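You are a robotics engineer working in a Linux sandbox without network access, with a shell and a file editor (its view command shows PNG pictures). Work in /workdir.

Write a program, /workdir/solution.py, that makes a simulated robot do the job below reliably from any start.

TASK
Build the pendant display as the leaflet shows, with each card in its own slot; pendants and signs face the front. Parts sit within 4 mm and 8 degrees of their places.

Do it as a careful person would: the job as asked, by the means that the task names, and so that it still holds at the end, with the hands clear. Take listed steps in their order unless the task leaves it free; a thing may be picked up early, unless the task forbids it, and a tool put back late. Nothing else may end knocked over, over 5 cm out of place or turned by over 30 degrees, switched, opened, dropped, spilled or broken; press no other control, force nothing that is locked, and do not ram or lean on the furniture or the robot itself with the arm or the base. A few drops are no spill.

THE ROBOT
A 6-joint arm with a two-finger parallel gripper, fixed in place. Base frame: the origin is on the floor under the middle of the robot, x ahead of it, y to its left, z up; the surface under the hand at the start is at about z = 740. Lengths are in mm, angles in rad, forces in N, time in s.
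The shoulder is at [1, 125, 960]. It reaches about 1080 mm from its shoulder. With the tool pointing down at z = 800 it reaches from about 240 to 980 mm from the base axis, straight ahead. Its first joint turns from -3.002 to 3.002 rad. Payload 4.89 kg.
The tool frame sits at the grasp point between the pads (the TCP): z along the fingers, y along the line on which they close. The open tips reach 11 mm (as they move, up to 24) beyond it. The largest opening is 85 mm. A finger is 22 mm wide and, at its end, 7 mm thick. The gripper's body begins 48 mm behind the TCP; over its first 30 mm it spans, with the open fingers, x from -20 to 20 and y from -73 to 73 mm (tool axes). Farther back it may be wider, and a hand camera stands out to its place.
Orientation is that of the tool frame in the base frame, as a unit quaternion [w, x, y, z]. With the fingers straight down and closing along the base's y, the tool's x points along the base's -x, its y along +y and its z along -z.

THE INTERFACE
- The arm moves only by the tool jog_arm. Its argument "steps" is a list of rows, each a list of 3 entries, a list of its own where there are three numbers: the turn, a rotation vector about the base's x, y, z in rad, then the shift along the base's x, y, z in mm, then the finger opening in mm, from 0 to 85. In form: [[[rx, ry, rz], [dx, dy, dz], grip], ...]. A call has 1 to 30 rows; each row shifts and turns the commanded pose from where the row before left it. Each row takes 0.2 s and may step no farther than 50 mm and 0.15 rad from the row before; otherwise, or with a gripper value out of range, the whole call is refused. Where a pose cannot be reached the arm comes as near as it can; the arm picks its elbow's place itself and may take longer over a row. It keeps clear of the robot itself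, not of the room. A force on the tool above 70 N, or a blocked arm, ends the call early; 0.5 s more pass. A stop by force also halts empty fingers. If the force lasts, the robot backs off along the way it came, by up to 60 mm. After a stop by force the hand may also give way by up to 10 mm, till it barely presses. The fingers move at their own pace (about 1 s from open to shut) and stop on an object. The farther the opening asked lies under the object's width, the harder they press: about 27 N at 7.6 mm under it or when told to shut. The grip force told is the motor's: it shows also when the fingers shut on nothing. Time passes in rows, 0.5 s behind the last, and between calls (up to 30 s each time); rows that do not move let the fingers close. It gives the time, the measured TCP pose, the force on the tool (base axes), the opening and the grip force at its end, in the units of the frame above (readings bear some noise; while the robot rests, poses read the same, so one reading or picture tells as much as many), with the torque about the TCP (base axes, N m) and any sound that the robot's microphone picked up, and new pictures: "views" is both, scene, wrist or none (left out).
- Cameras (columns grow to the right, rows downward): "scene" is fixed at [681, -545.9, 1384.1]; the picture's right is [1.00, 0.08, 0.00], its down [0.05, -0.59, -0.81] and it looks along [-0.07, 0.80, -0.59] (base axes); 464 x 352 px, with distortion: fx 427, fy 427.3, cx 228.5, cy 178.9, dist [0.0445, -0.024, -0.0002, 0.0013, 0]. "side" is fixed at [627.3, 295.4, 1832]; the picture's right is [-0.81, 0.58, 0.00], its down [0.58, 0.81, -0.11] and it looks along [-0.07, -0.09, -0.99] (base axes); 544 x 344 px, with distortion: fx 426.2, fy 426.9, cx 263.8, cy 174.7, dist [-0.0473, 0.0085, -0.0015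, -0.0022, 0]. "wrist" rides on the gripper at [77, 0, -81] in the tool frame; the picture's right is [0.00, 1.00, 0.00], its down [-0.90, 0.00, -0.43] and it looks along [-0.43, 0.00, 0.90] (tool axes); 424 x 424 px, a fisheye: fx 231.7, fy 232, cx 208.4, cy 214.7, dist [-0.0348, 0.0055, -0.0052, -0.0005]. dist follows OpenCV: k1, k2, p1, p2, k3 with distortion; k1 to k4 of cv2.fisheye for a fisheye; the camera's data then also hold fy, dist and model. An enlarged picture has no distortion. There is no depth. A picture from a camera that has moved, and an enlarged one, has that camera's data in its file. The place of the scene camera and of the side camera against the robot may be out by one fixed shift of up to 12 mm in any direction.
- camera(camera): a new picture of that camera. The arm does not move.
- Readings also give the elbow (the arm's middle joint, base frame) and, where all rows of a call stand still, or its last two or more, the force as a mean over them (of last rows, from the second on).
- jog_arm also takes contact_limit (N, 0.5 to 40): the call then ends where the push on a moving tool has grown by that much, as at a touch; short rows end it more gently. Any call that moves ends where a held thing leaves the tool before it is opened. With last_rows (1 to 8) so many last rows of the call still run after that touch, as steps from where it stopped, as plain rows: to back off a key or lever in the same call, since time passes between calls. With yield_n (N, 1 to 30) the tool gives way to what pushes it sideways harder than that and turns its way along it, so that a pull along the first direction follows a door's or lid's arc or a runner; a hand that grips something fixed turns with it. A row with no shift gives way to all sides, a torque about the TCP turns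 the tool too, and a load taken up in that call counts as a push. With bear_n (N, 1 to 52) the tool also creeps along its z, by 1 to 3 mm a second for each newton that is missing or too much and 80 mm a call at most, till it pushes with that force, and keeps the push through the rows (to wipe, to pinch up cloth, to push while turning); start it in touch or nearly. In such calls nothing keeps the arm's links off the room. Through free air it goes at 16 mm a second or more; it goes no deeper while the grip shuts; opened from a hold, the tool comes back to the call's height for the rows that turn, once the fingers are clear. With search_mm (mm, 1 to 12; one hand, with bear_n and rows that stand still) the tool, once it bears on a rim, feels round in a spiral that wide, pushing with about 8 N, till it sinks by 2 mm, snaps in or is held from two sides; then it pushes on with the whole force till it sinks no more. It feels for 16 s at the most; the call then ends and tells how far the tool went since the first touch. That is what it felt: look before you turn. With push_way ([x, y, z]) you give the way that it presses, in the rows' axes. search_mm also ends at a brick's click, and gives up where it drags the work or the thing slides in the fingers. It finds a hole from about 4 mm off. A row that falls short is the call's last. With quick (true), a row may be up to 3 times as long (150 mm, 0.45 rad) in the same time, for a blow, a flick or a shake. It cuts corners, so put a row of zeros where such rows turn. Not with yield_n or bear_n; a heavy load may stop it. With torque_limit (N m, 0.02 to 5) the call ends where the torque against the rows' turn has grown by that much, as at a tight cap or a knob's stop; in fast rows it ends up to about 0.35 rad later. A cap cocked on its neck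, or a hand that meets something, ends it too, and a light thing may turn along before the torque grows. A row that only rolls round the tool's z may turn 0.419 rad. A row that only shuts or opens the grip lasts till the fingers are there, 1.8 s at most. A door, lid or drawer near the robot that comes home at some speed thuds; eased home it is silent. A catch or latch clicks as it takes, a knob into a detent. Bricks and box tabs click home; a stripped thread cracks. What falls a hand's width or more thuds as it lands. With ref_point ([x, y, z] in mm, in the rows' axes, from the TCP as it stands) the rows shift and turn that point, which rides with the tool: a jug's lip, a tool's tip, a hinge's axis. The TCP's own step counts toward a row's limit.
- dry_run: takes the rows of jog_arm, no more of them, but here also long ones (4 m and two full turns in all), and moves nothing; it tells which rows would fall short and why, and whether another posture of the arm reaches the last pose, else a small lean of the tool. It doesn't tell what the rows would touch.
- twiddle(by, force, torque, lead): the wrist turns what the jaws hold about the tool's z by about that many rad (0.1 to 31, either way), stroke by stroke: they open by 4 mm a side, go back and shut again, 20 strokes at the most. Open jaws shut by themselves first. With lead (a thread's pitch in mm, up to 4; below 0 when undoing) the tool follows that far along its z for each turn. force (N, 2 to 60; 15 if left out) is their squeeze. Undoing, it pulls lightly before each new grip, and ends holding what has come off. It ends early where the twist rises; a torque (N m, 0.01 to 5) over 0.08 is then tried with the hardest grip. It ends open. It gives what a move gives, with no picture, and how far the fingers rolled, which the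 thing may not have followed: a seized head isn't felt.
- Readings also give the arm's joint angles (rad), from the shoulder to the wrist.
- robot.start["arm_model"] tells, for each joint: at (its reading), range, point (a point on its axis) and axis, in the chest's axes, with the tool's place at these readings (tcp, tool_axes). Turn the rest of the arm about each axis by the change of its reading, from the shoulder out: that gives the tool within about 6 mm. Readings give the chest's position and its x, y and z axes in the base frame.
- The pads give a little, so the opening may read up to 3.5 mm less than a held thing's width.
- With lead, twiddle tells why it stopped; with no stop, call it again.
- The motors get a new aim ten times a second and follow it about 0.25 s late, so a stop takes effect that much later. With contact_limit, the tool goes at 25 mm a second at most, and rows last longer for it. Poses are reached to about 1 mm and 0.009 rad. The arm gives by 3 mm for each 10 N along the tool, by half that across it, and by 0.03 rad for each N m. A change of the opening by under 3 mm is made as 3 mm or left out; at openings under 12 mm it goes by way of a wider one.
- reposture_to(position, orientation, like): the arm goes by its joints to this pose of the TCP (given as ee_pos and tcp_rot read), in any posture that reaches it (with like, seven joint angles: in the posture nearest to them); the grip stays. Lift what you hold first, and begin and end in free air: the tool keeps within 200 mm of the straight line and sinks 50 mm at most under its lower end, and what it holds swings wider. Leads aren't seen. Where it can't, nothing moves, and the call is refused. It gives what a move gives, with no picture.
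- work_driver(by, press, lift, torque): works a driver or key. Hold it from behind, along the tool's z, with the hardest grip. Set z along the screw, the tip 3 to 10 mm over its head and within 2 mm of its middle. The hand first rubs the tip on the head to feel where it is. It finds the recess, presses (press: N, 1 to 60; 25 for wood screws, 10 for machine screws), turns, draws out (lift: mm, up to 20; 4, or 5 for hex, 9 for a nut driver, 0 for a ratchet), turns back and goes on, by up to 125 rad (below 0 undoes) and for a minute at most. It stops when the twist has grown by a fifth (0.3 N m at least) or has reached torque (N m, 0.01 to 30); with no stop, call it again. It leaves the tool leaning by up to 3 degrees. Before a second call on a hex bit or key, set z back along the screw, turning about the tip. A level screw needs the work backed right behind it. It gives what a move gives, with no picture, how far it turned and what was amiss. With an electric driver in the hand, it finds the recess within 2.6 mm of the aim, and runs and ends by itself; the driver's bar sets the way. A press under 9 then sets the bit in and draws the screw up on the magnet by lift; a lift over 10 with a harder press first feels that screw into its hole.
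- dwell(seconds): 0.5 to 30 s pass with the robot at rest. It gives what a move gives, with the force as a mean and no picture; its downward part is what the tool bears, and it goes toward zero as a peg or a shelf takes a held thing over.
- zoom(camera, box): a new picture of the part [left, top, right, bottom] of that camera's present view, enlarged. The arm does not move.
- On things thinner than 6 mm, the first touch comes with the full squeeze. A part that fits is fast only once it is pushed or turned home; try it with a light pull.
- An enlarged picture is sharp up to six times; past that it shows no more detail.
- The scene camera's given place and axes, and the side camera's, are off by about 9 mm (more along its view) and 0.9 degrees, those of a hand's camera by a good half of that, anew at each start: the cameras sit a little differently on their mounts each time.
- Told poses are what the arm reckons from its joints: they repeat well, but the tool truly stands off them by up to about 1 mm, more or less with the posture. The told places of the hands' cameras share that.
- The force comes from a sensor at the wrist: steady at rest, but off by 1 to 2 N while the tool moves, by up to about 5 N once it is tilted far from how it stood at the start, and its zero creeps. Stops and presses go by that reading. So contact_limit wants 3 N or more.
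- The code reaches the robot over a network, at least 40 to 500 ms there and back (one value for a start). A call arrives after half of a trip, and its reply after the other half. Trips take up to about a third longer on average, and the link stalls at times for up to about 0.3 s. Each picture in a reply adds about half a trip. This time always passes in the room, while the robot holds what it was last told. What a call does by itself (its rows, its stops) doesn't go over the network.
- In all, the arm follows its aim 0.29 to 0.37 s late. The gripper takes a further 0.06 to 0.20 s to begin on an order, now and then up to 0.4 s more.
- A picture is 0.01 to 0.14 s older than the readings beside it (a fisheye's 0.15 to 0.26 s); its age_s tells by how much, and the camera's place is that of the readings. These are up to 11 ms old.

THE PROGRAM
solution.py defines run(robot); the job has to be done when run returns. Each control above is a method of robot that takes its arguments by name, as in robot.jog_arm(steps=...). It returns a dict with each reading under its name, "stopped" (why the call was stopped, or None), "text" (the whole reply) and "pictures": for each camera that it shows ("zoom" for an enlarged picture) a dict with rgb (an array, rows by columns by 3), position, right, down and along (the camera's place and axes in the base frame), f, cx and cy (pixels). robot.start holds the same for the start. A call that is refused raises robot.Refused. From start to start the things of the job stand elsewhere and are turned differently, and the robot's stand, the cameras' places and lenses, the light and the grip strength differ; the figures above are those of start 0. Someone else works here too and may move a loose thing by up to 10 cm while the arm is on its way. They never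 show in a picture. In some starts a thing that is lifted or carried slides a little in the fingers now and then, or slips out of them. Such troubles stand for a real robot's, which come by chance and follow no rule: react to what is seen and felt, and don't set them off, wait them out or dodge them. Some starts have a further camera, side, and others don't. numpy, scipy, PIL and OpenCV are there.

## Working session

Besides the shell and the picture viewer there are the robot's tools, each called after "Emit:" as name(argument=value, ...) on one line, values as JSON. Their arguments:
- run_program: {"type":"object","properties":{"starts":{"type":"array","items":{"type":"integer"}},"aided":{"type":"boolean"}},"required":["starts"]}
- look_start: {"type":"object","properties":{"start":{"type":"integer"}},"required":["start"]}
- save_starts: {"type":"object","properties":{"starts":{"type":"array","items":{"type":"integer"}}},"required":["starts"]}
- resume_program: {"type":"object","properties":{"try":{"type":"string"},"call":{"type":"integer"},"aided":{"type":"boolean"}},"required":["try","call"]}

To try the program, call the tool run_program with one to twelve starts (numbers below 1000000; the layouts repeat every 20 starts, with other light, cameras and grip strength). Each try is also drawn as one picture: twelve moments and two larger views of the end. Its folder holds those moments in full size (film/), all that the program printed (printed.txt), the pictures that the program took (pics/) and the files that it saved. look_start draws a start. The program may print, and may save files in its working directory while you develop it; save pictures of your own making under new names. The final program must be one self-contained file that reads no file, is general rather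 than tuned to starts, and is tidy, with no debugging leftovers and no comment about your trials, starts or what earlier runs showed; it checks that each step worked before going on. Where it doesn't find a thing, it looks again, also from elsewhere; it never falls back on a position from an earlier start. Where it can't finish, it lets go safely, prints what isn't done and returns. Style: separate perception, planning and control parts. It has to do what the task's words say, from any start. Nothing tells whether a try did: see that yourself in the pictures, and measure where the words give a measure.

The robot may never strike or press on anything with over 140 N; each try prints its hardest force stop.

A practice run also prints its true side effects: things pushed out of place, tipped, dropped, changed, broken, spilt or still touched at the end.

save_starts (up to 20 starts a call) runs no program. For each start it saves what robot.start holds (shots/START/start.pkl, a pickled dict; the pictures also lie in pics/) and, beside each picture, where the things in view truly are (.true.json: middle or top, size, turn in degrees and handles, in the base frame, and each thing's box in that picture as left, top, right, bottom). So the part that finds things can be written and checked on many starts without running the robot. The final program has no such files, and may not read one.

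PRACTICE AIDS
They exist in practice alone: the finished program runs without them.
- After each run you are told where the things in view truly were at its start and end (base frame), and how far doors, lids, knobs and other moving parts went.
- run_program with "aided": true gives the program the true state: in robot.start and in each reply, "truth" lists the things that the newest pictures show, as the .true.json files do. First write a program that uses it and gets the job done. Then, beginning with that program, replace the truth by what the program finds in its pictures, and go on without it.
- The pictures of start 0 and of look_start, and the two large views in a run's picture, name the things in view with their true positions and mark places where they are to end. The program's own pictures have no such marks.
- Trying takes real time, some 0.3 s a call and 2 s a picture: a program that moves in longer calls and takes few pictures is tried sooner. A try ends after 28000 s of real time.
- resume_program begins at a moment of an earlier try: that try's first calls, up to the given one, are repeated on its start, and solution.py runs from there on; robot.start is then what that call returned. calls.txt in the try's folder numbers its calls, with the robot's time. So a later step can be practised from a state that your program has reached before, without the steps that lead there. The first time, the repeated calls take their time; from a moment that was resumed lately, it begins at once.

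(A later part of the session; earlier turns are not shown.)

```bash
cd /workdir; ls; ls runs | tail -20; wc -l src/*.py dev/*.py; cat dev/build.sh
```

```text
__pycache__
dev
pics
runs
shots
solution.py
src
src_old
start0
tmp
010_start4
010_start5
010_start6
010_start7
010_start9
011_start11
011_start12
011_start4
011_start7
012_start17
012_start18
012_start19
013_start10
013_start13
014_start0
014_start15
014_start17
014_start2
015_start15
015_start2
   133 src/10_geometry.py
   185 src/20_models.py
   138 src/25_leaflet.py
   242 src/30_vision.py
   284 src/35_finding.py
   182 src/37_hunting.py
   148 src/40_planning.py
   233 src/45_grasps.py
   158 src/50_control.py
   270 src/55_survey.py
   251 src/60_job.py
    22 dev/cards.py
    42 dev/collect.py
    10 dev/drops.py
     8 dev/ed.py
    30 dev/geo.py
    54 dev/hooks.py
    33 dev/inject.py
    34 dev/load.py
    18 dev/lv.py
    19 dev/show.py
    22 dev/sm.py
    18 dev/sm2.py
    12 dev/truth.py
    14 dev/x1.py
    16 dev/x2.py
    26 dev/x3.py
    39 dev/x_lib.py
  2641 total
#!/bin/bash
# usage: build.sh [extra dev files...]
cd /workdir; cat src/*.py "$@" > solution.py; python3 -m py_compile solution.py && wc -l solution.py
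```

```bash
cd /workdir; cat src/10_geometry.py src/20_models.py src/25_leaflet.py
```

```text
"""Builds the pendant display as its leaflet shows.

The hand camera is calibrated on the display's base, and models of the parts are fitted to the edges in
its pictures. Each part is located just before it is gripped, measured again in the hand together with its
seat, lowered under a force limit and checked once it has been let go.

Parts: geometry, models, perception, planning, control, and the job that ties them together.
"""

import collections
import functools
import itertools

import cv2
import numpy as np
from scipy.optimize import least_squares, linear_sum_assignment
from scipy.spatial.transform import Rotation

# ======================================================================
# Geometry (mm, rad; poses are 4 x 4 matrices)
# ======================================================================

DEG = np.pi / 180
UP = np.array([0.0, 0.0, 1.0])
CORNERS = np.array(list(itertools.product((-1.0, 1.0), repeat=3)))


def pose(position=(0, 0, 0), turn=(0, 0, 0)):
    """The pose with this position and this rotation vector."""
    result = np.eye(4)
    result[:3, :3] = cv2.Rodrigues(np.array(turn, float))[0]
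    result[:3, 3] = position
    return result


def shift(x=0.0, y=0.0, z=0.0):
    return pose((x, y, z))


def spin(x=0.0, y=0.0, z=0.0):
    return pose(turn=(x, y, z))


def turn_of(matrix):
    return Rotation.from_matrix(matrix[:3, :3]).as_rotvec()


def twist(frame):
    """Position and rotation vector of a pose, as six numbers."""
    return np.r_[frame[:3, 3], turn_of(frame)]


def inverse(frame):
    return np.linalg.inv(frame)


def apply(frame, points):
    return np.asarray(points, float) @ frame[:3, :3].T + frame[:3, 3]


def unit(vectors):
    return vectors / (np.linalg.norm(vectors, axis=-1, keepdims=True) + 1e-12)


def wrap(angle):
    return (angle + np.pi) % (2 * np.pi) - np.pi


def heading(frame):
    """The direction of a pose's x axis, seen from above."""
    return bearing(frame[:3, 0])


def bearing(vector):
    return np.arctan2(vector[1], vector[0])


def level(position, direction):
    return pose(position, (0, 0, direction))


def step_between(a, b):
    """Shift and turn, in the room's axes, that lead from one pose to another."""
    return np.r_[b[:3, 3] - a[:3, 3], turn_of(b[:3, :3] @ a[:3, :3].T)]


def stepped(frame, step):
    result = spin(*step[3:]) @ frame
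    result[:3, 3] = frame[:3, 3] + step[:3]
    return result


def box(x, y, z):
    """A box as the map from the cube [-1, 1]^3; each side is a range, or a number for plus and minus that."""
    low, high = np.array([(-r, r) if np.isscalar(r) else sorted(r) for r in (x, y, z)], float).T
    return shift(*(low + high) / 2) @ np.diag(np.r_[(high - low) / 2, 1])


def bar(a, b, width, radius):
    """A box round the line between two points of the y-z plane."""
    way = np.subtract(b, a)
    return pose((0, *a), (np.arctan2(way[1], way[0]), 0, 0)) @ box(width, (0, np.hypot(*way)), radius)


def corners_of(boxes):
    return np.einsum("nij,kj->nki", boxes[:, :3, :3], CORNERS) + boxes[:, None, :3, 3]


def rays_hit(origin, ends, boxes, skin=0.2):
    """Which straight lines from origin to ends pass through one of the boxes, deeper than its skin."""
    back = np.linalg.inv(boxes)
    limits = 1 - skin / np.linalg.norm(boxes[:, :3, :3], axis=1)
    start = back[:, :3, :3] @ origin + back[:, :3, 3]
    way = np.einsum("nij,pj->pni", back[:, :3, :3], ends - origin) + 1e-12
    first, second = (-limits - start) / way, (limits - start) / way
    enter, leave = np.minimum(first, second).max(2), np.maximum(first, second).min(2)
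    return ((enter < leave) & (leave > 0) & (enter < 1)).any(1)


def clearance(first, second, enough=40.0):
    """The least gap between two sets of boxes by separating axes, up to enough; below zero they overlap."""
    spans = [np.abs(boxes[:, :3, :3]).sum(2) for boxes in (first, second)]
    apart = np.abs(first[:, None, :3, 3] - second[None, :, :3, 3]) - spans[0][:, None] - spans[1][None]
    i, j = np.nonzero(apart.max(2) < enough)
    if not len(i):
        return enough
    a, b = first[i, :3, :3].transpose(0, 2, 1), second[j, :3, :3].transpose(0, 2, 1)
    crossed = np.cross(unit(a)[:, :, None], unit(b)[:, None]).reshape(-1, 9, 3)
    axes = unit(np.concatenate([a, b, crossed + 1e-7], 1))
    gaps = np.abs(np.einsum("nki,ni->nk", axes, first[i, :3, 3] - second[j, :3, 3]))
    gaps -= np.abs(axes @ np.concatenate([a, b], 1).transpose(0, 2, 1)).sum(2)
    return min(gaps.max(1).min(), enough)


# ======================================================================
# Models. A part's origin is the middle of its underside, x runs along
# its long side, y towards its back and z up.
# ======================================================================

def loop(corners):
    corners = [np.array(c, float) for c in corners]
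    return list(zip(corners, corners[1:] + corners[:1]))


def rim(x, y, z, at=(0, 0)):
    """The outline of a level rectangle with these half sizes."""
    return loop([(at[0] + a * x, at[1] + b * y, z) for a, b in ((-1, -1), (1, -1), (1, 1), (-1, 1))])


def ring(radius, z, at):
    return loop([(at[0] + radius * np.cos(a), at[1] + radius * np.sin(a), z) for a in np.arange(10) * np.pi / 5])


def plate(outline, half):
    """The edges of an upright plate with this outline in x and z."""
    faces = [edge for y in (-half, half) for edge in loop([(x, y, z) for x, z in outline])]
    return faces + [((x, -half, z), (x, half, z)) for x, z in outline]


def rounded_plate(x, half, height, radius):
    """The edges of an upright rectangular plate with rounded corners."""
    cut = 0.3 * radius
    right = [(x - radius, 0), (x - cut, cut), (x, radius), (x, height - radius), (x - cut, height - cut),
             (x - radius, height)]
    outline = right + [(-a, b) for a, b in reversed(right)]
    return plate(outline, half)[:24] + [((a, -half, b), (a, half, b)) for a, b in outline[1::3]]


def spots(xs, ys, z):
    return np.array([(x, y, z) for x in np.atleast_1d(xs) for y in np.atleast_1d(ys)], float)


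def face_spots(xs, heights, y):
    return spots(xs, heights, y)[:, [0, 2, 1]]


class Shape:
    """A part's solid boxes, and the points along its edges that pictures are searched for.

    rods are round bars, seen by their flanks; sunk edges lie in a recess of the top;
    marks are spots on a pattern that tells the part's front and top from its other faces.
    """

    def __init__(self, boxes, edges, spacing, rods=(), sunk=(), marks=None):
        self.boxes, self.marks = np.array(boxes), marks
        self.corners = corners_of(self.boxes).reshape(-1, 3)
        self.low, self.high = self.corners.min(0), self.corners.max(0)
        self.middle, self.half = (self.low + self.high) / 2, (self.high - self.low) / 2
        lines = [(a, b, 0.0, 0.0) for a, b in edges]
        lines += [(a, b, side * radius, 0.0) for a, b, radius in rods for side in (-1, 1)]
        lines += [(a, b, 0.0, BOARD - a[2]) for a, b in sunk]
        rows = []
        for a, b, radius, depth in lines:
            a, b = np.array(a, float), np.array(b, float)
            length = np.linalg.norm(b - a)
            count = max(round(length / spacing), min(round(length / 1.2), 3), 1)
            rows += [np.r_[a + (b - a) * (i + 0.5) / count, (b - a) / length, radius, depth] for i in range(count)]
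        rows = np.array(rows).reshape(-1, 8)
        self.points, self.tangents, self.radii, self.depths = rows[:, :3], rows[:, 3:6], rows[:, 6], rows[:, 7]


TABLE_HEIGHT = 740.0                                    # roughly; it is measured at each start
BOARD = 18.0                                            # thickness of base, tray, rack and rails
GROOVE, NAME_SLOT, SOCKET = 10.0, 10.0, 14.0             # depths: for the sides, the nameplate, all other slots
GROOVE_X, GROOVE_Y, NAME_SLOT_Y = 130.0, 15.0, -68.0
STEPS = ((-46.0, 24.0), (-10.0, 46.0), (26.0, 68.0))    # a side's pegs: place along it, height of the step
PEG = 12.5
FORK_X, FORK_FLOOR, FORK_TOP = 54.0, 110.0, 132.0
NOTCH = 8.0                                             # the header's notches sit astride the forks' floors
SLOT_X = (-90.0, -30.0, 30.0, 90.0)
RACK_SLOTS = [(x, y) for y in (-62.0, -10.0, 42.0, 94.0) for x in (-72.0, 0.0, 72.0)]
TRAY_SLOTS, LONG_SLOT_Y = ((-76.0, -52.0), (76.0, -52.0)), -103.0

BASE = Shape([box(145, 85, (0, BOARD))], rim(145, 85, BOARD) + rim(145, 85, 0), 5,
             sunk=[e for x in (-GROOVE_X, GROOVE_X) for e in rim(6.3, 62.3, BOARD - 1.3, (x, GROOVE_Y))]
             + rim(50.5, 1.8, BOARD - 1.3, (0, NAME_SLOT_Y)))
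SIDE = Shape([box(62, 6, (0, 24)), box((-26, 62), 6, (0, 46)), box((10, 62), 6, (0, 68)), box((46, 62), 6, (0, 110)),
              box((46, 51.7), 6, (0, 132)), box((56.3, 62), 6, (0, 132))],
             plate([(-62, 0), (-62, 24), (-26, 24), (-26, 46), (10, 46), (10, 68), (46, 68), (46, 132), (50.4, 132),
                    (51.7, 130.5), (51.7, 110), (56.3, 110), (56.3, 130.5), (57.6, 132), (62, 132), (62, 0)], 6), 3,
             rods=[((x, 0, z + 1), (x, 0, z + 9), 2.5) for x, z in STEPS])
RAIL = Shape([box(140, 12, (0, BOARD))],
             plate([(-140, 0), (-140, BOARD), (140, BOARD), (140, 0)], 12)
             + [e for x in (-120, 120) for e in loop([(x, -12, 0), (x, -12, BOARD), (x, 12, BOARD), (x, 12, 0)])]
             + [e for x in (-GROOVE_X, GROOVE_X) for e in ring(3.2, BOARD, (x, 0))], 4,
             sunk=[e for x in SLOT_X for e in rim(22.3, 1.4, BOARD - 1.6, (x, 0))],
             marks=spots(np.add.outer(SLOT_X, (-10, 10)).ravel(), (-6, 0, 6), BOARD))
HEADER = Shape([box(142, 2, (0, 58))], rounded_plate(142, 2, 58, 3), 4,
               marks=face_spots(np.linspace(-85, 85, 30), (37, 41, 45), -2))
NAMEPLATE = Shape([box(50, 1.5, (0, 32))], plate([(-50, 0), (-50, 32), (50, 32), (50, 0)], 1.5), 2.5,
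                  marks=face_spots(np.linspace(-32, 32, 15), (22.5, 26.5, 30), -1.5))
CARD = Shape([box(22, 1, (0, 62))], rounded_plate(22, 1, 62, 2.5), 3, marks=face_spots((-3, 0, 3), (36, 54, 44, 56), -2))
TRAY = Shape([box(155, 122, (0, BOARD))], rim(155, 122, BOARD) + rim(155, 122, 0), 6,
             sunk=[e for slot in TRAY_SLOTS for e in rim(62.3, 6.3, BOARD - 1.3, slot)]
             + rim(142.5, 2.3, BOARD - 1.3, (0, LONG_SLOT_Y)))
RACK = Shape([box(110, 132, (0, BOARD))], rim(110, 132, BOARD) + rim(110, 132, 0), 5,
             sunk=[e for slot in RACK_SLOTS for e in rim(22.3, 1.4, BOARD - 1.6, slot)])
LEAFLET = Shape([box(213, (0, 60), (0, 304))], loop([(-213, 0, 0), (213, 0, 0), (213, 0, 304), (-213, 0, 304)]), 8)
PLATES = (CARD, NAMEPLATE, HEADER)
LEAFLET_LEAN = spin(x=-31 * DEG)
CARD_LEAN = pose((0, 0.3, 0), (0.06, 0, 0))              # its pendant pulls a card forward in its slot

CAMERA_IN_TOOL = pose((77, 0, -82), (0, -25.4 * DEG, 0)) @ spin(z=np.pi / 2)
POINTING_DOWN = spin(y=np.pi)


def fingertip(opening):
    """How far the fingertips reach beyond the tool's origin."""
    return np.sqrt(57.5 ** 2 - (opening / 2 - 5.5) ** 2) - 33.2


def finger_boxes(opening):
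    """Both fingers with their linkages, in the tool's frame."""
    half, tip = opening / 2, fingertip(opening)
    crank = 0.8 * (1 - opening / 85) - 0.12
    pivot, knuckle = (half + 7.7, tip - 44.5), (half + 27, tip - 50.5)
    elbow = (33 + 32 * np.cos(crank), -84 + 32 * np.sin(crank))
    finger = np.array([box(11, (half, half + 7), (tip - 38, tip)),
                       box(11, (half + 6, half + 12), (tip - 38, tip - 11)),
                       bar((half + 7, tip - 42), (half + 29, tip - 49), 11, 5.5),
                       bar(np.add(knuckle, (-2, 3)), np.add(elbow, (2, -3)), 13, 6.5),
                       bar(np.add(pivot, (0, 5)), (13, -78), 19.5, 6.5),
                       bar(elbow, (30, -84), 13, 8)])
    return np.concatenate([finger, spin(z=np.pi) @ finger])


def hand_boxes(opening):
    """The whole hand with its camera, in the tool's frame."""
    return np.concatenate([finger_boxes(opening), [box(20, 32, (-78, -48)), box(40, 44, (-150, -76)),
                                                   box((30, 104), 18, (-125, -72)), box((-66, -30), 30, (-150, -88)),
                                                   box(48, 48, (-300, -140))]])


class Body:
    """A thing in the room, with its pose as far as it is known; likely is a pose that tells its way round."""

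    def __init__(self, name, shape, frame=None):
        self.name, self.shape, self.pose, self.likely = name, shape, frame, frame

    @property
    def boxes(self):
        return self.pose @ self.shape.boxes

    @property
    def corners(self):
        return apply(self.pose, self.shape.corners)

    @property
    def middle(self):
        return apply(self.pose, self.shape.middle)

    def at(self, frame):
        return Body(self.name, self.shape, frame)

    def turned(self, turn):
        """Its pose after a turn about its own middle."""
        return self.pose @ shift(*self.shape.middle) @ turn @ shift(*-self.shape.middle)

    def distance_to(self, frame):
        """How far the corner that is farthest from its place in that pose would have to go."""
        return np.linalg.norm(self.corners - apply(frame, self.shape.corners), axis=1).max()


def joined(bodies, origin):
    """Bodies that move as one, about this origin."""
    shape = Shape(inverse(origin) @ boxes_of(bodies), (), 1)
    frames = [inverse(origin) @ body.pose for body in bodies]
    shape.middle = np.zeros(3)
    shape.points = np.concatenate([apply(frame, b.shape.points) for frame, b in zip(frames, bodies)])
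    shape.tangents = np.concatenate([b.shape.tangents @ frame[:3, :3].T for frame, b in zip(frames, bodies)])
    shape.radii = np.concatenate([body.shape.radii for body in bodies])
    shape.depths = np.concatenate([body.shape.depths for body in bodies])
    return Body(bodies[0].name, shape, origin)


def boxes_of(bodies):
    return np.concatenate([body.boxes for body in bodies])


# ======================================================================
# The leaflet: which part goes where, in the order of its steps
# ======================================================================

CARD_ROWS = (("top", "black", ("ring", "diamond", "round", "bar")),
             ("middle", "teal", ("bar", "ring", "diamond", "round")),
             ("bottom", "white", ("round", "bar", "ring", "diamond")))


class Place:
    """Where a part can be set down: its pose on a board, and how deep it engages there.

    Where the hand can't take the part all the way, short leads from there to the pose in which it is let go.
    """

    steepest = 66 * DEG     # how far the tool may lean

    def __init__(self, board, frame, depth=0.0, short=np.eye(4), cost=0.0):
        self.board, self.frame, self.depth, self.short, self.cost = board, frame, depth, short, cost
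        self.leeway = max(depth - 4.5, 0.4 * depth)     # a part that stops no higher than this is in

    @property
    def pose(self):
        return self.board.pose @ self.frame

    @property
    def handover(self):
        return self.pose @ self.short

    @property
    def way(self):
        """The line along which the part comes down."""
        return UP


class Seat(Place):
    """A part's place in the display, where other seats' parts may carry it.

    Where the hand has no room to set it upright, the part goes in leaning forward and only part of the way.
    """

    steepest = 25 * DEG

    def __init__(self, name, kind, base, frame, depth, carriers=(), lean=0.0):
        engaged = min(depth, 5.5) if lean else depth
        super().__init__(base, frame, engaged, shift(z=depth - engaged + 2) @ spin(x=lean) @ shift(z=-2))
        self.name, self.kind, self.carriers, self.part = name, kind, carriers, None

    @property
    def pose(self):
        """Where the part belongs, going by how its carriers truly stand."""
        frames = [seat.part.pose @ inverse(seat.frame) for seat in self.carriers] or [self.board.pose]
        left, right = apply(frames[0] @ self.frame, (-GROOVE_X, 0, 0)), apply(frames[-1] @ self.frame, (GROOVE_X, 0, 0))
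        middle = np.r_[(left + right)[:2] / 2, (self.board.pose @ self.frame)[2, 3]]
        return level(middle, bearing(right - left))

    @property
    def way(self):
        return self.handover[:3, 2]

    def takes(self, part):
        """Notes whether a part, as it has been seen, sits in this seat, and tells so. A rail may lie either way round."""
        goal = part.at(self.pose)
        if part.shape is RAIL and part.pose[:3, 0] @ goal.pose[:3, 0] < 0:
            part.pose = part.turned(spin(z=np.pi))
        near = np.linalg.norm(part.middle - goal.middle) < (3.8 if part.shape in PLATES else 2.8)
        straight = np.linalg.norm(step_between(part.pose, goal.pose)[3:]) < (7.8 if part.shape in PLATES else 1.5) * DEG
        self.part = part if part.name == self.kind and near and straight else None
        if self.part:
            play = 0.7 * (part.shape is RAIL)
            part.pose = goal.pose @ shift(np.clip((inverse(goal.pose) @ part.pose)[0, 3], -play, play))
        return self.part is part


def leaflet_seats(base):
    foot = BOARD - GROOVE
    sides = [Seat(name + " side", "side", base, level((x, GROOVE_Y, foot), np.pi / 2), GROOVE)
             for name, x in (("left", -GROOVE_X), ("right", GROOVE_X))]
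    rails = {name: Seat(name + " rail", "rail", base, shift(0, GROOVE_Y + y, foot + z), PEG, sides)
             for name, (y, z) in zip(("bottom", "middle", "top"), STEPS)}
    cards = [Seat(f"{colour} {pendant} card", f"{colour} {pendant} card", base,
                  rails[row].frame @ shift(x, 0, BOARD - SOCKET), SOCKET, [rails[row]])
             for row, colour, pendants in CARD_ROWS for x, pendant in zip(SLOT_X, pendants)]
    header = Seat("header", "header", base, shift(0, GROOVE_Y + FORK_X, foot + FORK_FLOOR - NOTCH),
                  FORK_TOP - FORK_FLOOR + NOTCH, sides)
    header.leeway = NOTCH - 4.5
    nameplate = Seat("nameplate", "nameplate", base, shift(0, NAME_SLOT_Y, BOARD - NAME_SLOT), NAME_SLOT, lean=9 * DEG)
    return sides + list(rails.values()) + cards + [header, nameplate]


class World:
    """What stands where, as last seen. A thing that has not been found has no pose."""

    def __init__(self):
        self.table = TABLE_HEIGHT
        self.base, self.tray, self.rack = self.boards = Body("base", BASE), Body("tray", TRAY), Body("rack", RACK)
        self.leaflet = Body("leaflet", LEAFLET)
        self.parts = []
        self.seats = leaflet_seats(self.base)

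    def forget(self):
        self.parts = []
        for body in self.bodies():
            body.pose = None

    @property
    def built(self):
        return [seat.part for seat in self.seats if seat.part]

    @property
    def loose(self):
        return [part for part in self.parts if part not in self.built]

    def bodies(self, without=()):
        return [b for b in [*self.boards, self.leaflet, *self.parts] if b.pose is not None and b not in without]

    def board_under(self, part):
        """The board that a part's middle is over, if any."""
        for board in self.boards:
            if (np.abs(apply(inverse(board.pose), part.middle)[:2]) < board.shape.half[:2]).all():
                return board
        return None

    def riders(self, board, without=()):
        return [part for part in self.bodies(without) if part in self.parts and self.board_under(part) is board]

    def in_the_way(self, part):
        """Whether a loose part lies where the display is built."""
        return clearance(part.boxes, self.base.pose @ box(145, 85, (BOARD + 8, 200))[None]) < 0

    def ceiling(self, without=()):
        return max(body.corners[:, 2].max() for body in self.bodies([self.leaflet, *without]))

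    def obstacles(self, without=(), floor=0.0):
        """The boxes of all things, and one for everything up to floor above the table."""
        slab = box(3000, 3000, (self.table - 100, self.table + floor))
        return np.concatenate([slab[None]] + [body.boxes for body in self.bodies(without)])
```

```bash
cd /workdir; cat src/30_vision.py src/35_finding.py
```

```text
# ======================================================================
# Perception: pictures, and fitting the models' edges to them
# ======================================================================

class View:
    """One picture with its camera. mount is how the camera truly sits against its told place."""

    def __init__(self, picture, mount=None, opening=None):
        self.rgb = np.asarray(picture["rgb"], np.float32)
        axes = np.array([picture["right"], picture["down"], picture["along"]], float).T
        self.told = pose(picture["position"], turn_of(axes))
        self.mount = np.eye(4) if mount is None else mount
        self.focal = np.array([picture["f"], picture.get("fy", picture["f"])], float)
        self.centre = np.array([picture["cx"], picture["cy"]]) - 0.5
        self.dist = np.array(picture.get("dist", np.zeros(5)), float)
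        self.fisheye = picture.get("model") == "fisheye"
        self.size = np.array(self.rgb.shape[1::-1])
        self.smooth = cv2.GaussianBlur(self.rgb, (0, 0), 0.7)
        self.floor = 0.25 * np.percentile(self.rgb.mean(2), 80) + 4
        self.free = self.field_of_view(opening)

    @property
    def camera(self):
        return self.told @ self.mount

    @property
    def tool(self):
        return self.told @ inverse(CAMERA_IN_TOOL)

    def lens(self, points):
        """Pixels of points given in the camera's frame."""
        flat, depth, k = points[..., :2], points[..., 2:], self.dist
        if self.fisheye:
            radius = np.linalg.norm(flat, axis=-1, keepdims=True) + 1e-9
            angle = np.minimum(np.arctan2(radius, depth), 1.4)
            square = angle ** 2
            flat = flat / radius * angle * (1 + square * (k[0] + square * (k[1] + square * (k[2] + square * k[3]))))
        else:
            flat = flat / np.maximum(depth, 1.0)
            if k.any():
                square = np.minimum((flat ** 2).sum(-1, keepdims=True), 1.0)
                flat = flat * (1 + square * (k[0] + square * k[1]))
        return self.centre + self.focal * flat

    def project(self, points):
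        return self.lens(apply(inverse(self.camera), points))

    def field_of_view(self, opening, margin=1.0):
        """The pixels that show the room, not the lens's rim or the gripper with a margin in mm round it."""
        free = np.zeros(self.rgb.shape[:2], np.uint8)
        free[2:-2, 2:-2] = 1
        if self.fisheye:
            rows, columns = np.indices(free.shape)
            free[np.hypot(columns - self.centre[0], rows - self.centre[1]) > 0.98 * self.focal[0]] = 0
        if opening is not None:
            boxes = np.concatenate([finger_boxes(opening), [box(22, 46, (-100, -46))]])
            grown = 1 + margin / np.linalg.norm(boxes[:, :3, :3], axis=1)
            boxes[:, :3, :3] *= grown[:, None]
            self.paint(free, inverse(CAMERA_IN_TOOL @ self.mount) @ boxes, 0)
        return free.astype(bool)

    def paint(self, image, boxes, value):
        """Fills the outlines of boxes that are given in the camera's frame."""
        for corners in corners_of(boxes):
            points = np.concatenate([(corners[:, None] * part + corners[None] * (1 - part)).reshape(-1, 3)
                                     for part in (0.25, 0.5)])
            pixels = np.clip(self.lens(points), -9999, 9999).round().astype(np.int32)
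            cv2.fillConvexPoly(image, cv2.convexHull(pixels), value)

    def shows(self, pixels):
        whole = np.clip(np.rint(pixels), 0, self.size - 1).astype(int)
        return self.free[whole[..., 1], whole[..., 0]]

    def hidden(self, points, bodies):
        """Which points lie behind one of the bodies."""
        return rays_hit(self.camera[:3, 3], points, boxes_of(bodies))

    def edges(self):
        return edge_field(self.smooth, self.floor) * self.free[..., None]

    def table_colour(self):
        """The colour of the table, which is the least red of the large surfaces."""
        colours = self.smooth[self.free & (self.smooth[..., 1] > 0.5 * self.floor)] + 2
        redness = colours[:, 0] / colours[:, 1]
        low, high = np.percentile(redness, (5, 30))
        return np.median(colours[(redness >= low) & (redness <= high)], 0)

    def borrow_table_colour(self, whole):
        """An enlarged picture may show no table; it learns its colour from the whole picture of the same view."""
        pixels = np.argwhere(self.free)[None, ::37, ::-1]
        rays = np.dstack([(pixels - self.centre) / self.focal, np.ones(pixels.shape[:2])])
        own, other = self.sample(pixels)[0], whole.sample(whole.project(apply(self.camera, 300 * rays)))[0]
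        self.table_colour = whole.table_colour * np.median((own + 2) / (other + 2), 0)

    def sample(self, pixels, image=None):
        pixels = pixels.astype(np.float32)
        image = self.smooth if image is None else image
        return cv2.remap(image, pixels[..., 0], pixels[..., 1], cv2.INTER_LINEAR, borderMode=cv2.BORDER_REPLICATE)


class Trace:
    """The edge points of one body that one picture should show."""

    def __init__(self, view, body, scene):
        self.view, self.body, shape = view, body, body.shape
        sight = unit(shape.points - apply(inverse(body.pose), view.camera[:3, 3]))
        across = np.cross(shape.tangents, sight)
        points = shape.points + unit(across) * shape.radii[:, None]
        keep = view.shows(view.project(apply(body.pose, points))) & (np.linalg.norm(across, axis=1) > 0.2)
        raised = points + shape.depths[:, None] * UP
        keep[keep] = ~view.hidden(apply(body.pose, raised[keep]), [body] + [b for b in scene if b is not body])
        self.points, self.tangents = points[keep], shape.tangents[keep]

    def linearise(self):
        """Pixels, edge normals, and how the edges move along these with the body's and the camera's pose."""
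        view = self.view
        relative = inverse(view.camera) @ self.body.pose
        seen = apply(relative, self.points)
        self.pixels = view.lens(seen)
        slopes = np.stack([(view.lens(seen + 0.1 * e) - self.pixels) / 0.1 for e in np.eye(3)], -1)
        along = unit(np.einsum("nij,nj->ni", slopes, self.tangents @ relative[:3, :3].T))
        self.normals = along[:, ::-1] * [-1, 1]
        pull = np.einsum("ni,nij->nj", self.normals, slopes)
        self.scale = np.linalg.norm(pull, axis=1)
        own = pull @ relative[:3, :3]
        self.by_body = np.hstack([own, np.cross(self.points, own)])
        self.by_camera = -np.hstack([pull, np.cross(seen, pull)])

    def profiles(self, reach):
        """Edge contrast at each whole pixel within reach along the normals."""
        steps = np.arange(-reach - 1, reach + 2)[None, :, None]
        line = self.pixels[:, None] + steps * self.normals[:, None]
        along = self.normals[:, None, ::-1] * [1, -1]
        colours = np.mean([self.view.sample(line + t * along) for t in (-2.4, -1.2, 0, 1.2, 2.4)], 0)
        slope = np.linalg.norm(colours[:, 2:] - colours[:, :-2], axis=2)
        return slope * self.view.shows(line[:, 1:-1]), colours[:, 1:-1].mean(2) + self.view.floor

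    def match(self, blur):
        """For each point the offset of the likeliest edge in the picture, and how distinct that is."""
        spread = np.maximum(blur * self.scale, 1.2)[:, None]
        reach = int(min(2.5 * spread.max(), 40)) + 1
        slope, level = self.profiles(reach)
        left, mid, right = slope[:, :-2], slope[:, 1:-1], slope[:, 2:]
        offsets = np.arange(1 - reach, reach) + 0.5 * (left - right) / np.minimum(left + right - 2 * mid, -1e-6)
        strength = distinct(mid / level[:, 1:-1]) * (mid >= left) * (mid > right)
        best = np.arange(len(mid)), (strength * np.exp(-0.5 * np.minimum((offsets / spread) ** 2, 60))).argmax(1)
        self.offsets, self.spread = np.clip(offsets[best], -reach, reach), spread[:, 0]
        self.strength = strength[best]


def distinct(contrast):
    return contrast ** 2 / (contrast ** 2 + 0.1 ** 2)


def edge_field(colours, floor):
    """At each pixel the doubled direction across the edge there, as long as that edge is distinct."""
    across, down = (cv2.Sobel(colours, cv2.CV_32F, *way, scale=0.25) for way in ((1, 0), (0, 1)))
    xx, yy, xy = (across ** 2).sum(2), (down ** 2).sum(2), (across * down).sum(2)
    return np.dstack([xx - yy, 2 * xy]) / (xx + yy + (0.1 * (colours.mean(2) + floor)) ** 2)[..., None]


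def doubled(normals):
    x, y = normals[..., 0], normals[..., 1]
    return np.stack([x * x - y * y, 2 * x * y], -1)


def search(views, body, scene, spans, cell):
    """Tries a grid of moves up to spans (six numbers, own axes) about the body's middle and takes the best."""
    size = np.abs(body.shape.corners - body.shape.middle).max(0)
    strides = cell / np.r_[1, 1, 1, np.hypot(np.roll(size, 1), np.roll(size, 2))]
    moves = np.array(list(itertools.product(*(np.arange(-n, n + 1) for n in np.rint(spans / strides))))) * strides
    turns = Rotation.from_rotvec(moves[:, 3:]).as_matrix()
    scores = -0.5 * ((moves / np.maximum(spans, 1e-9)) ** 2).sum(1)
    for view in views:
        trace = Trace(view, body, scene)
        if not len(trace.points):
            continue
        trace.linearise()
        field = cv2.GaussianBlur(view.edges, (0, 0), max(0.4 * cell * np.median(trace.scale), 0.5))
        some = slice(0, None, 1 + len(moves) * len(trace.points) // 8000000)
        for batch in (slice(first, first + 2000) for first in range(0, len(moves), 2000)):
            points = (trace.points[some] - body.shape.middle) @ turns[batch].transpose(0, 2, 1) + moves[batch, None, :3]
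            pixels = view.project(apply(body.pose, points + body.shape.middle))
            scores[batch] += some.step * np.einsum("kni,ni->k", view.sample(pixels, field), doubled(trace.normals[some]))
    body.pose = body.turned(pose(*np.split(moves[scores.argmax()], 2)))


def support(views, body, scene):
    """The share of a body's edge points that the pictures bear out, of those that they should show."""
    found = []
    for view in views:
        trace = Trace(view, body, scene)
        if len(trace.points):
            trace.linearise()
            trace.match(0.3)
            found.extend(trace.strength * (np.abs(trace.offsets) < trace.spread))
    return sum(found) / (len(found) + 5)


def refine(views, freedom, scene=(), blurs=(1.5, 1.0, 0.7, 0.5, 0.35, 0.3), mount_freedom=None):
    """Moves bodies onto the pictures' edges, and gives how far each has been moved.

    freedom maps each body to how far it is likely to be off (six numbers, its own axes).
    With mount_freedom the camera's seat is fitted as well, and each arm pose may be off a little.
    """
    bodies = list(freedom)
    scene = bodies + [b for b in scene if b not in freedom]
    priors = [freedom[b] for b in bodies]
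    stands = [] if mount_freedom is None else list(views)
    if stands:
        priors += [mount_freedom] + [(0.2, 0.2, 0.2, 5e-4, 5e-4, 5e-4)] * len(stands)
    weights = 1 / np.maximum(np.concatenate(priors), 1e-7) ** 2
    moved = np.zeros(len(weights))
    for blur in blurs:
        traces = [t for t in (Trace(v, b, scene) for v in views for b in bodies) if len(t.points)]
        for _ in range(2):
            normal, right = np.diag(weights), -weights * moved
            for trace in traces:
                trace.linearise()
                trace.match(blur)
                trust = trace.strength * np.maximum(1 - (trace.offsets / (2.2 * trace.spread)) ** 2, 0) ** 2
                trust = trust / (1.0 + (0.2 * trace.scale) ** 2)
                rows = np.zeros((len(trust), len(priors), 6))
                rows[:, bodies.index(trace.body)] = trace.by_body
                if stands:
                    rows[:, len(bodies)] = rows[:, len(bodies) + 1 + stands.index(trace.view)] = trace.by_camera
                rows = rows.reshape(len(trust), -1)
                normal += rows.T @ (rows * trust[:, None])
                right += rows.T @ (trust * trace.offsets)
            step = np.linalg.solve(normal, right)
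            moved += step
            step = step.reshape(-1, 6)
            for body, change in zip(bodies, step):
                body.pose = body.pose @ pose(change[:3], change[3:])
            for view in stands:
                change = step[len(bodies)] + step[len(bodies) + 1 + stands.index(view)]
                view.mount = view.mount @ pose(change[:3], change[3:])
    return moved.reshape(-1, 6)


# ======================================================================
# Perception: finding things on the table, and telling the cards apart
# ======================================================================

# Colours against the table's: log of red over green, log of blue over green, log of brightness.
MATERIALS = {"table": (0.03, 0.0, 0.05), "dark": (0.77, -0.8, -0.35), "pale": (0.51, -0.32, 0.25),
             "cream": (0.41, -0.18, 0.62), "red": (1.25, -0.45, -0.8), "paper": (0.29, 0.15, 0.85),
             "yellow": (0.5, -1.5, 0.4)}


def tints(colours, reference):
    red, green, blue = np.moveaxis(np.log((colours + 2) / reference), -1, 0)
    return np.stack([red - green, blue - green, green], -1)


def materials(colours, reference):
    """How likely each of the materials is for these colours."""
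    misses = (tints(colours, reference)[..., None, :] - np.float32(list(MATERIALS.values()))) / (0.13, 0.35, 0.33)
    likely = np.exp(-0.5 * (misses ** 2).sum(-1))
    return likely / (likely.sum(-1, keepdims=True) + 0.003)


def border(x, y, z):
    """Points round a level rectangle."""
    return np.r_[spots(np.linspace(-0.9, 0.9, 7) * x, (-y, y), z), spots((-x, x), np.linspace(-0.9, 0.9, 7) * y, z)]


def outline(x, y, z, ends=7):
    """The clues that a level rectangle gives: edges along x, and edges along y."""
    return [("along", spots(np.linspace(-0.9, 0.9, 9) * x, (-y, y), z)),
            ("across", spots((-x, x), np.linspace(-0.8, 0.8, ends) * y, z))]


def board_clues(shape, material):
    x, y, z = shape.high
    return outline(x, y, z) + [(material, border(x - 8, y - 8, z)), ("table", border(x + 22, y + 22, z))]


def rail_clues(half, height):
    return outline(140, half, height, 2)[:1] + outline(120, half, height, 2)[1:] + [
        ("cream", spots(np.linspace(-112, 112, 9), (4.5 - half, half - 4.5), height)),
        ("dark", spots((-135, -125), (4 - half, half - 4), height)),
        ("dark", spots((125, 135), (4 - half, half - 4), height))]


def sheet_spots(xs, heights):
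    return apply(LEAFLET_LEAN, face_spots(xs, heights, 0))


BOARD_CLUES = {"base": board_clues(BASE, "dark"), "tray": board_clues(TRAY, "pale cream"),
               "rack": board_clues(RACK, "pale cream")}
LEAFLET_CLUES = [("along", sheet_spots(np.linspace(-200, 200, 15), 0)),
                 ("paper", sheet_spots(np.linspace(-200, 200, 9), 10)),
                 ("paper", sheet_spots((-203, 203), (10, 50, 100))),
                 ("table", spots(np.linspace(-200, 200, 9), -12, 0))]


class TopView:
    """Pictures laid flat on level planes, where things are looked for by their clues: edges and materials."""

    CELL, MARGIN = 3.0, 80

    def __init__(self, views, centre, reach):
        self.views, self.count = views, 2 * round(reach / self.CELL)
        ticks = (np.arange(self.count + 2 * self.MARGIN) - self.count // 2 - self.MARGIN) * self.CELL
        self.grid = np.stack(np.meshgrid(ticks, ticks), -1) + centre[:2]
        self.places = self.grid[self.MARGIN:-self.MARGIN, self.MARGIN:-self.MARGIN]
        self.layers = {}

    def layer(self, height):
        """Edges and materials at that height, taken mostly from the pictures that look down most steeply."""
        height = round(height)
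        if height not in self.layers:
            points = np.dstack([self.grid, np.full(self.grid.shape[:2], height)])
            total, weights = 0, 1e-3
            for view in self.views:
                pixels = view.project(points)
                colours = view.sample(pixels)
                weight = (view.shows(pixels) * unit(view.camera[:3, 3] - points)[..., 2] ** 8)[..., None]
                clues = np.dstack([edge_field(colours, view.floor), materials(colours, view.table_colour)])
                total, weights = total + weight * clues, weights + weight
            maps = cv2.GaussianBlur(np.float32(total / weights), (0, 0), 0.7)
            self.layers[height] = dict(zip(["straight", "slanting", *MATERIALS], cv2.split(maps)))
        return self.layers[height]

    def evidence(self, clue, height, direction):
        layer = self.layer(height)
        if clue in ("along", "across"):
            angle = 2 * direction + (np.pi if clue == "along" else 0)
            return cv2.addWeighted(layer["straight"], np.cos(angle), layer["slanting"], np.sin(angle), 0)
        return sum(layer[name] for name in clue.split())

    def find(self, clues, floor, directions, wanted=1):
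        """The likeliest poses, with their scores, for a thing that stands at the height floor."""
        best, turned = np.zeros((2, self.count, self.count), np.float32)
        for direction in directions:
            score = np.ones_like(best)
            for clue, points in clues:
                total = np.zeros_like(best)
                cells = np.rint(apply(spin(z=direction), points)[:, :2] / self.CELL).astype(int) + self.MARGIN
                for height in np.unique(points[:, 2]):
                    image = self.evidence(clue, floor + height, direction)
                    for column, row in cells[points[:, 2] == height]:
                        total += image[row:row + self.count, column:column + self.count]
                score *= np.maximum(total / len(points), 0) + 0.05
            turned[score > best] = direction
            best = np.maximum(best, score)
        found = []
        for _ in range(wanted):
            at = np.unravel_index(best.argmax(), best.shape)
            found.append((best[at] ** (1 / len(clues)), level((*self.places[at], floor), turned[at])))
            best[np.linalg.norm(self.places - self.places[at], axis=2) < 20] = 0
        return found


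HALF_TURN = np.arange(0, 180, 2) * DEG
FULL_TURN = np.arange(0, 360, 3) * DEG


def resting(body, shove, sink, lean, turn):
    """Six numbers in the body's own axes: this much along the table and up, this much tilt and turn."""
    upness = np.abs(body.pose[2, :3]) > 0.7
    return np.r_[np.where(upness, sink, shove), np.where(upness, turn, lean)]


# How far a part may have moved in a regular grip, in the tool's axes.
SLACK = {CARD: (0.05, 0.3, 0.05, 0.002, 0.001, 0.003), NAMEPLATE: (0.3, 0.3, 0.1, 0.002, 0.002, 0.003),
         SIDE: (0.5, 0.3, 0.3, 0.002, 0.003, 0.003), RAIL: (2, 0.4, 1, 0.004, 0.02, 0.004),
         HEADER: (2, 0.4, 1, 0.004, 0.02, 0.004)}


def freedom_of(body):
    """How far a thing at rest may be off, once it is roughly found; flat things may lean in their slots."""
    freedom = resting(body, 2.0, 0.3, 0.002, 0.02)
    if body.shape in PLATES and body.pose[2, 2] > 0.9:
        freedom[3] = 0.05
    return freedom


def locate(views, body, scene, reach=0.0):
    """Fits a thing at rest that is within reach of where it is thought to be, and gives its support."""
    if reach:
        turn = min(0.12, 1.2 * reach / body.shape.high[0])
        search(views, body, scene, resting(body, reach, 0, 0, turn), max(1.0, reach / 7))
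    refine(views, {body: freedom_of(body)}, scene)
    return support(views, body, scene)


def fit_seated(views, part, scene):
    """Fits a part that should be in its seat, but may sit high or, if it is a plate, lean. Gives its support."""
    def fit(height, spans, freedom):
        frame, foot = part.pose @ shift(z=height), shift(z=SOCKET / 2)
        group = joined([part.at(frame)], frame @ foot)
        search(views, group, others, np.array(spans), 0.8)
        refine(views, {group: freedom}, others)
        return support(views, group, others), group.pose @ inverse(foot)

    others = [body for body in scene if body is not part]
    if part.shape in PLATES:
        fits = [fit(height, (2, 0, spread, 0.12, 0, 0), (0.6, 0.3, 0.3, 0.06, 0.004, 0.004))
                for height, spread in ((0, 0), (11, 4))]
    else:
        fits = [fit(height, (0, 0, spread, 0, tilt, 0), (0.5, 0.3, 1.0, 0.005, 0.008, 0.004))
                for height, spread, tilt in ((0, 0, 0), (7, 5, 0.06))]
    note("rival", round(fits[1][0], 2))  # dev
    found, part.pose = fits[int(fits[1][0] > fits[0][0] + 0.1)]
    return found


def pattern(views, part, scene):
    """How clearly the part's marks show where they should: below zero if they don't, zero if they are hidden."""
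    points, total = apply(part.pose, part.shape.marks), 0.0
    normal = part.pose[:3, 2] if part.shape is RAIL else -part.pose[:3, 1]
    for view in views:
        pixels, squareness = view.project(points), unit(view.camera[:3, 3] - part.middle) @ normal
        seen = view.shows(pixels) & ~view.hidden(points + 2 * normal, [body for body in scene if body is not part])
        if squareness > 0.25 and seen.mean() > 0.3:
            steps = np.diff(np.log(view.sample(pixels[None, seen])[0] + view.floor), axis=0)
            total += seen.mean() * (np.minimum(np.abs(steps).max(1), 0.5).mean() - 0.07)
    return total


def orient(views, part, scene, likely):
    """Of the ways round that look alike in outline, takes the one that the marks show, else the likely one."""
    def score(frame):
        guess = part.at(frame)
        refine(views, {guess: (0.5, 1.5, 1.5, 0.03, 0.005, 0.005)}, others, blurs=(1.5, 1.0, 0.5))
        agreement = 0.02 * frame[:3, 0] @ likely[:3, 0] + 0.01 * frame[:3, 2] @ likely[:3, 2]
        note("orient", round(pattern(views, guess, others), 3), round(agreement, 3), frame[2, :3].round(1))  # dev
        return pattern(views, guess, others) + agreement

    if part.shape.marks is not None:
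        others = [body for body in scene if body is not part]
        part.pose = max((part.turned(spin(*np.pi * axis)) for axis in np.eye(4)[:, :3]), key=score)


def calibrate(views, base):
    """Finds how the camera sits on the hand, from pictures of the base from several sides. Gives that mount."""
    corners, seen = BASE.corners[1::2], []
    for view in views:
        fits = []
        for turn in (0, np.pi):
            guess = base.at(base.pose @ spin(z=turn))
            search([view], guess, (), np.array([28, 28, 16, 0, 0, 0.05]), 4.0)
            search([view], guess, (), np.array([4, 4, 8, 0.025, 0.015, 0.015]), 2.0)
            refine([view], {guess: (5, 5, 5, 0.02, 0.02, 0.02)}, blurs=(2.5, 2, 1.5, 1, 0.7, 0.5))
            fits.append((support([view], guess, ()), guess.pose))
        seen.append(fits)
    side = np.argmax([sum(fits[i][0] for fits in seen) for i in (0, 1)])
    seen = [fits[side][1] for fits in seen]

    def misses(x):
        mount, points = pose(x[:3], x[3:6]), apply(level(x[6:9], x[9]), corners)
        errors = [v.lens(apply(inverse(v.told @ mount), points)) - v.project(apply(frame, corners))
                  for v, frame in zip(views, seen)]
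        return np.r_[np.ravel(errors), x[:3] / 8, x[3:6] / 0.015]

    x = least_squares(misses, np.r_[np.zeros(6), seen[0][:3, 3], heading(seen[0])], loss="soft_l1").x
    base.pose = level(x[6:9], x[9])
    return adjust_mount(views, pose(x[:3], x[3:6]), base, ())


def adjust_mount(views, mount, base, scene):
    """Improves a roughly known mount on the edges of the base, and gives it."""
    for view in views:
        view.mount = mount
    moved = refine(views, {base: (2, 2, 2, 1e-4, 1e-4, 0.01)}, scene, (2.5, 2, 1.5, 1, 0.7, 0.5, 0.35, 0.3),
                   mount_freedom=(3, 3, 3, 0.008, 0.008, 0.008))
    mount = mount @ pose(moved[1, :3], moved[1, 3:])
    for view in views:
        view.mount = mount
    return mount


def find_rails(views, top, scene, table, wanted):
    """The rails that stand or lie on the table or on one of the boards."""
    fits = []
    for floor in (table, table + BOARD):
        for half, height, roll in ((12, 18, np.eye(4)), (9, 24, shift(0, 9, 12) @ spin(x=np.pi / 2))):
            for _, frame in top.find(rail_clues(half, height), floor, HALF_TURN, wanted + 2):
                rail = Body("rail", RAIL, frame @ roll)
                below = rays_hit(rail.middle, rail.middle - [[0, 0, 20]], boxes_of(scene), skin=-4)[0]
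                if (below or floor == table) and clearance(rail.boxes, boxes_of(scene)) > -8:
                    fits.append((locate(views, rail, scene, 6), rail))
    rails = []
    for fit, rail in sorted(fits, key=lambda pair: -pair[0]):
        note("rail?", round(fit, 2), rail.middle.round(), rail.pose[2, 2].round(1))  # dev
        if fit > 0.5 and len(rails) < wanted and clearance(rail.boxes, boxes_of(scene + rails)) > -3:
            rails.append(rail)
    return rails


CARD_TINTS = {"black": (0.42, 0.05, -2.1), "teal": (-1.5, 0.1, -0.3), "white": (0.35, -0.04, 0.45)}
BLUE, ORANGE, BRASS = (-0.3, 0.8, -0.8), (0.9, -1.8, -0.4), (0.67, -2.4, -0.1)


def colour_at(view, body, points):
    return np.median(view.sample(view.project(apply(body.pose, points))[None])[0], 0)


def card_misfits(view, card, reference):
    """How badly a card's face fits each name, by the card's colour and by its pendant's middle and flanks."""
    def misfit(seen, wanted):
        return np.linalg.norm((seen - wanted) * (1, 0.5, 0.6))

    ground, middle, flanks = (tints(colour_at(view, card, points), reference) for points in (
        face_spots((-16, -13, 13, 16), (48, 53), -1), face_spots((-1, 1), (29, 31, 33), -3), face_spots((-7, 7), 31, -3)))
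    pendants = {"ring": (ground, flanks), "round": (BLUE, BLUE), "diamond": (ORANGE, ORANGE), "bar": (BRASS, ground)}
    return {f"{colour} {pendant} card": misfit(ground, tint) + misfit(middle, centre) + 0.5 * misfit(flanks, sides)
            for colour, tint in CARD_TINTS.items() for pendant, (centre, sides) in pendants.items()}


def name_cards(views, cards, table_colour):
    """Gives each card its name, using every name once. Tells how many were not each card's first choice."""
    costs = 0
    for view in views:
        table = [card_misfits(view, card, table_colour * view.table_colour[1] / table_colour[1]) for card in cards]
        costs = costs + np.array([list(row.values()) for row in table])
    choices = linear_sum_assignment(costs)[1]
    for card, choice in zip(cards, choices):
        card.name = list(table[0])[choice]
    note("names", (choices != costs.argmin(1)).sum(), np.diff(np.sort(costs, 1)[:, :2]).min())  # dev
    return int((choices != costs.argmin(1)).sum())
```

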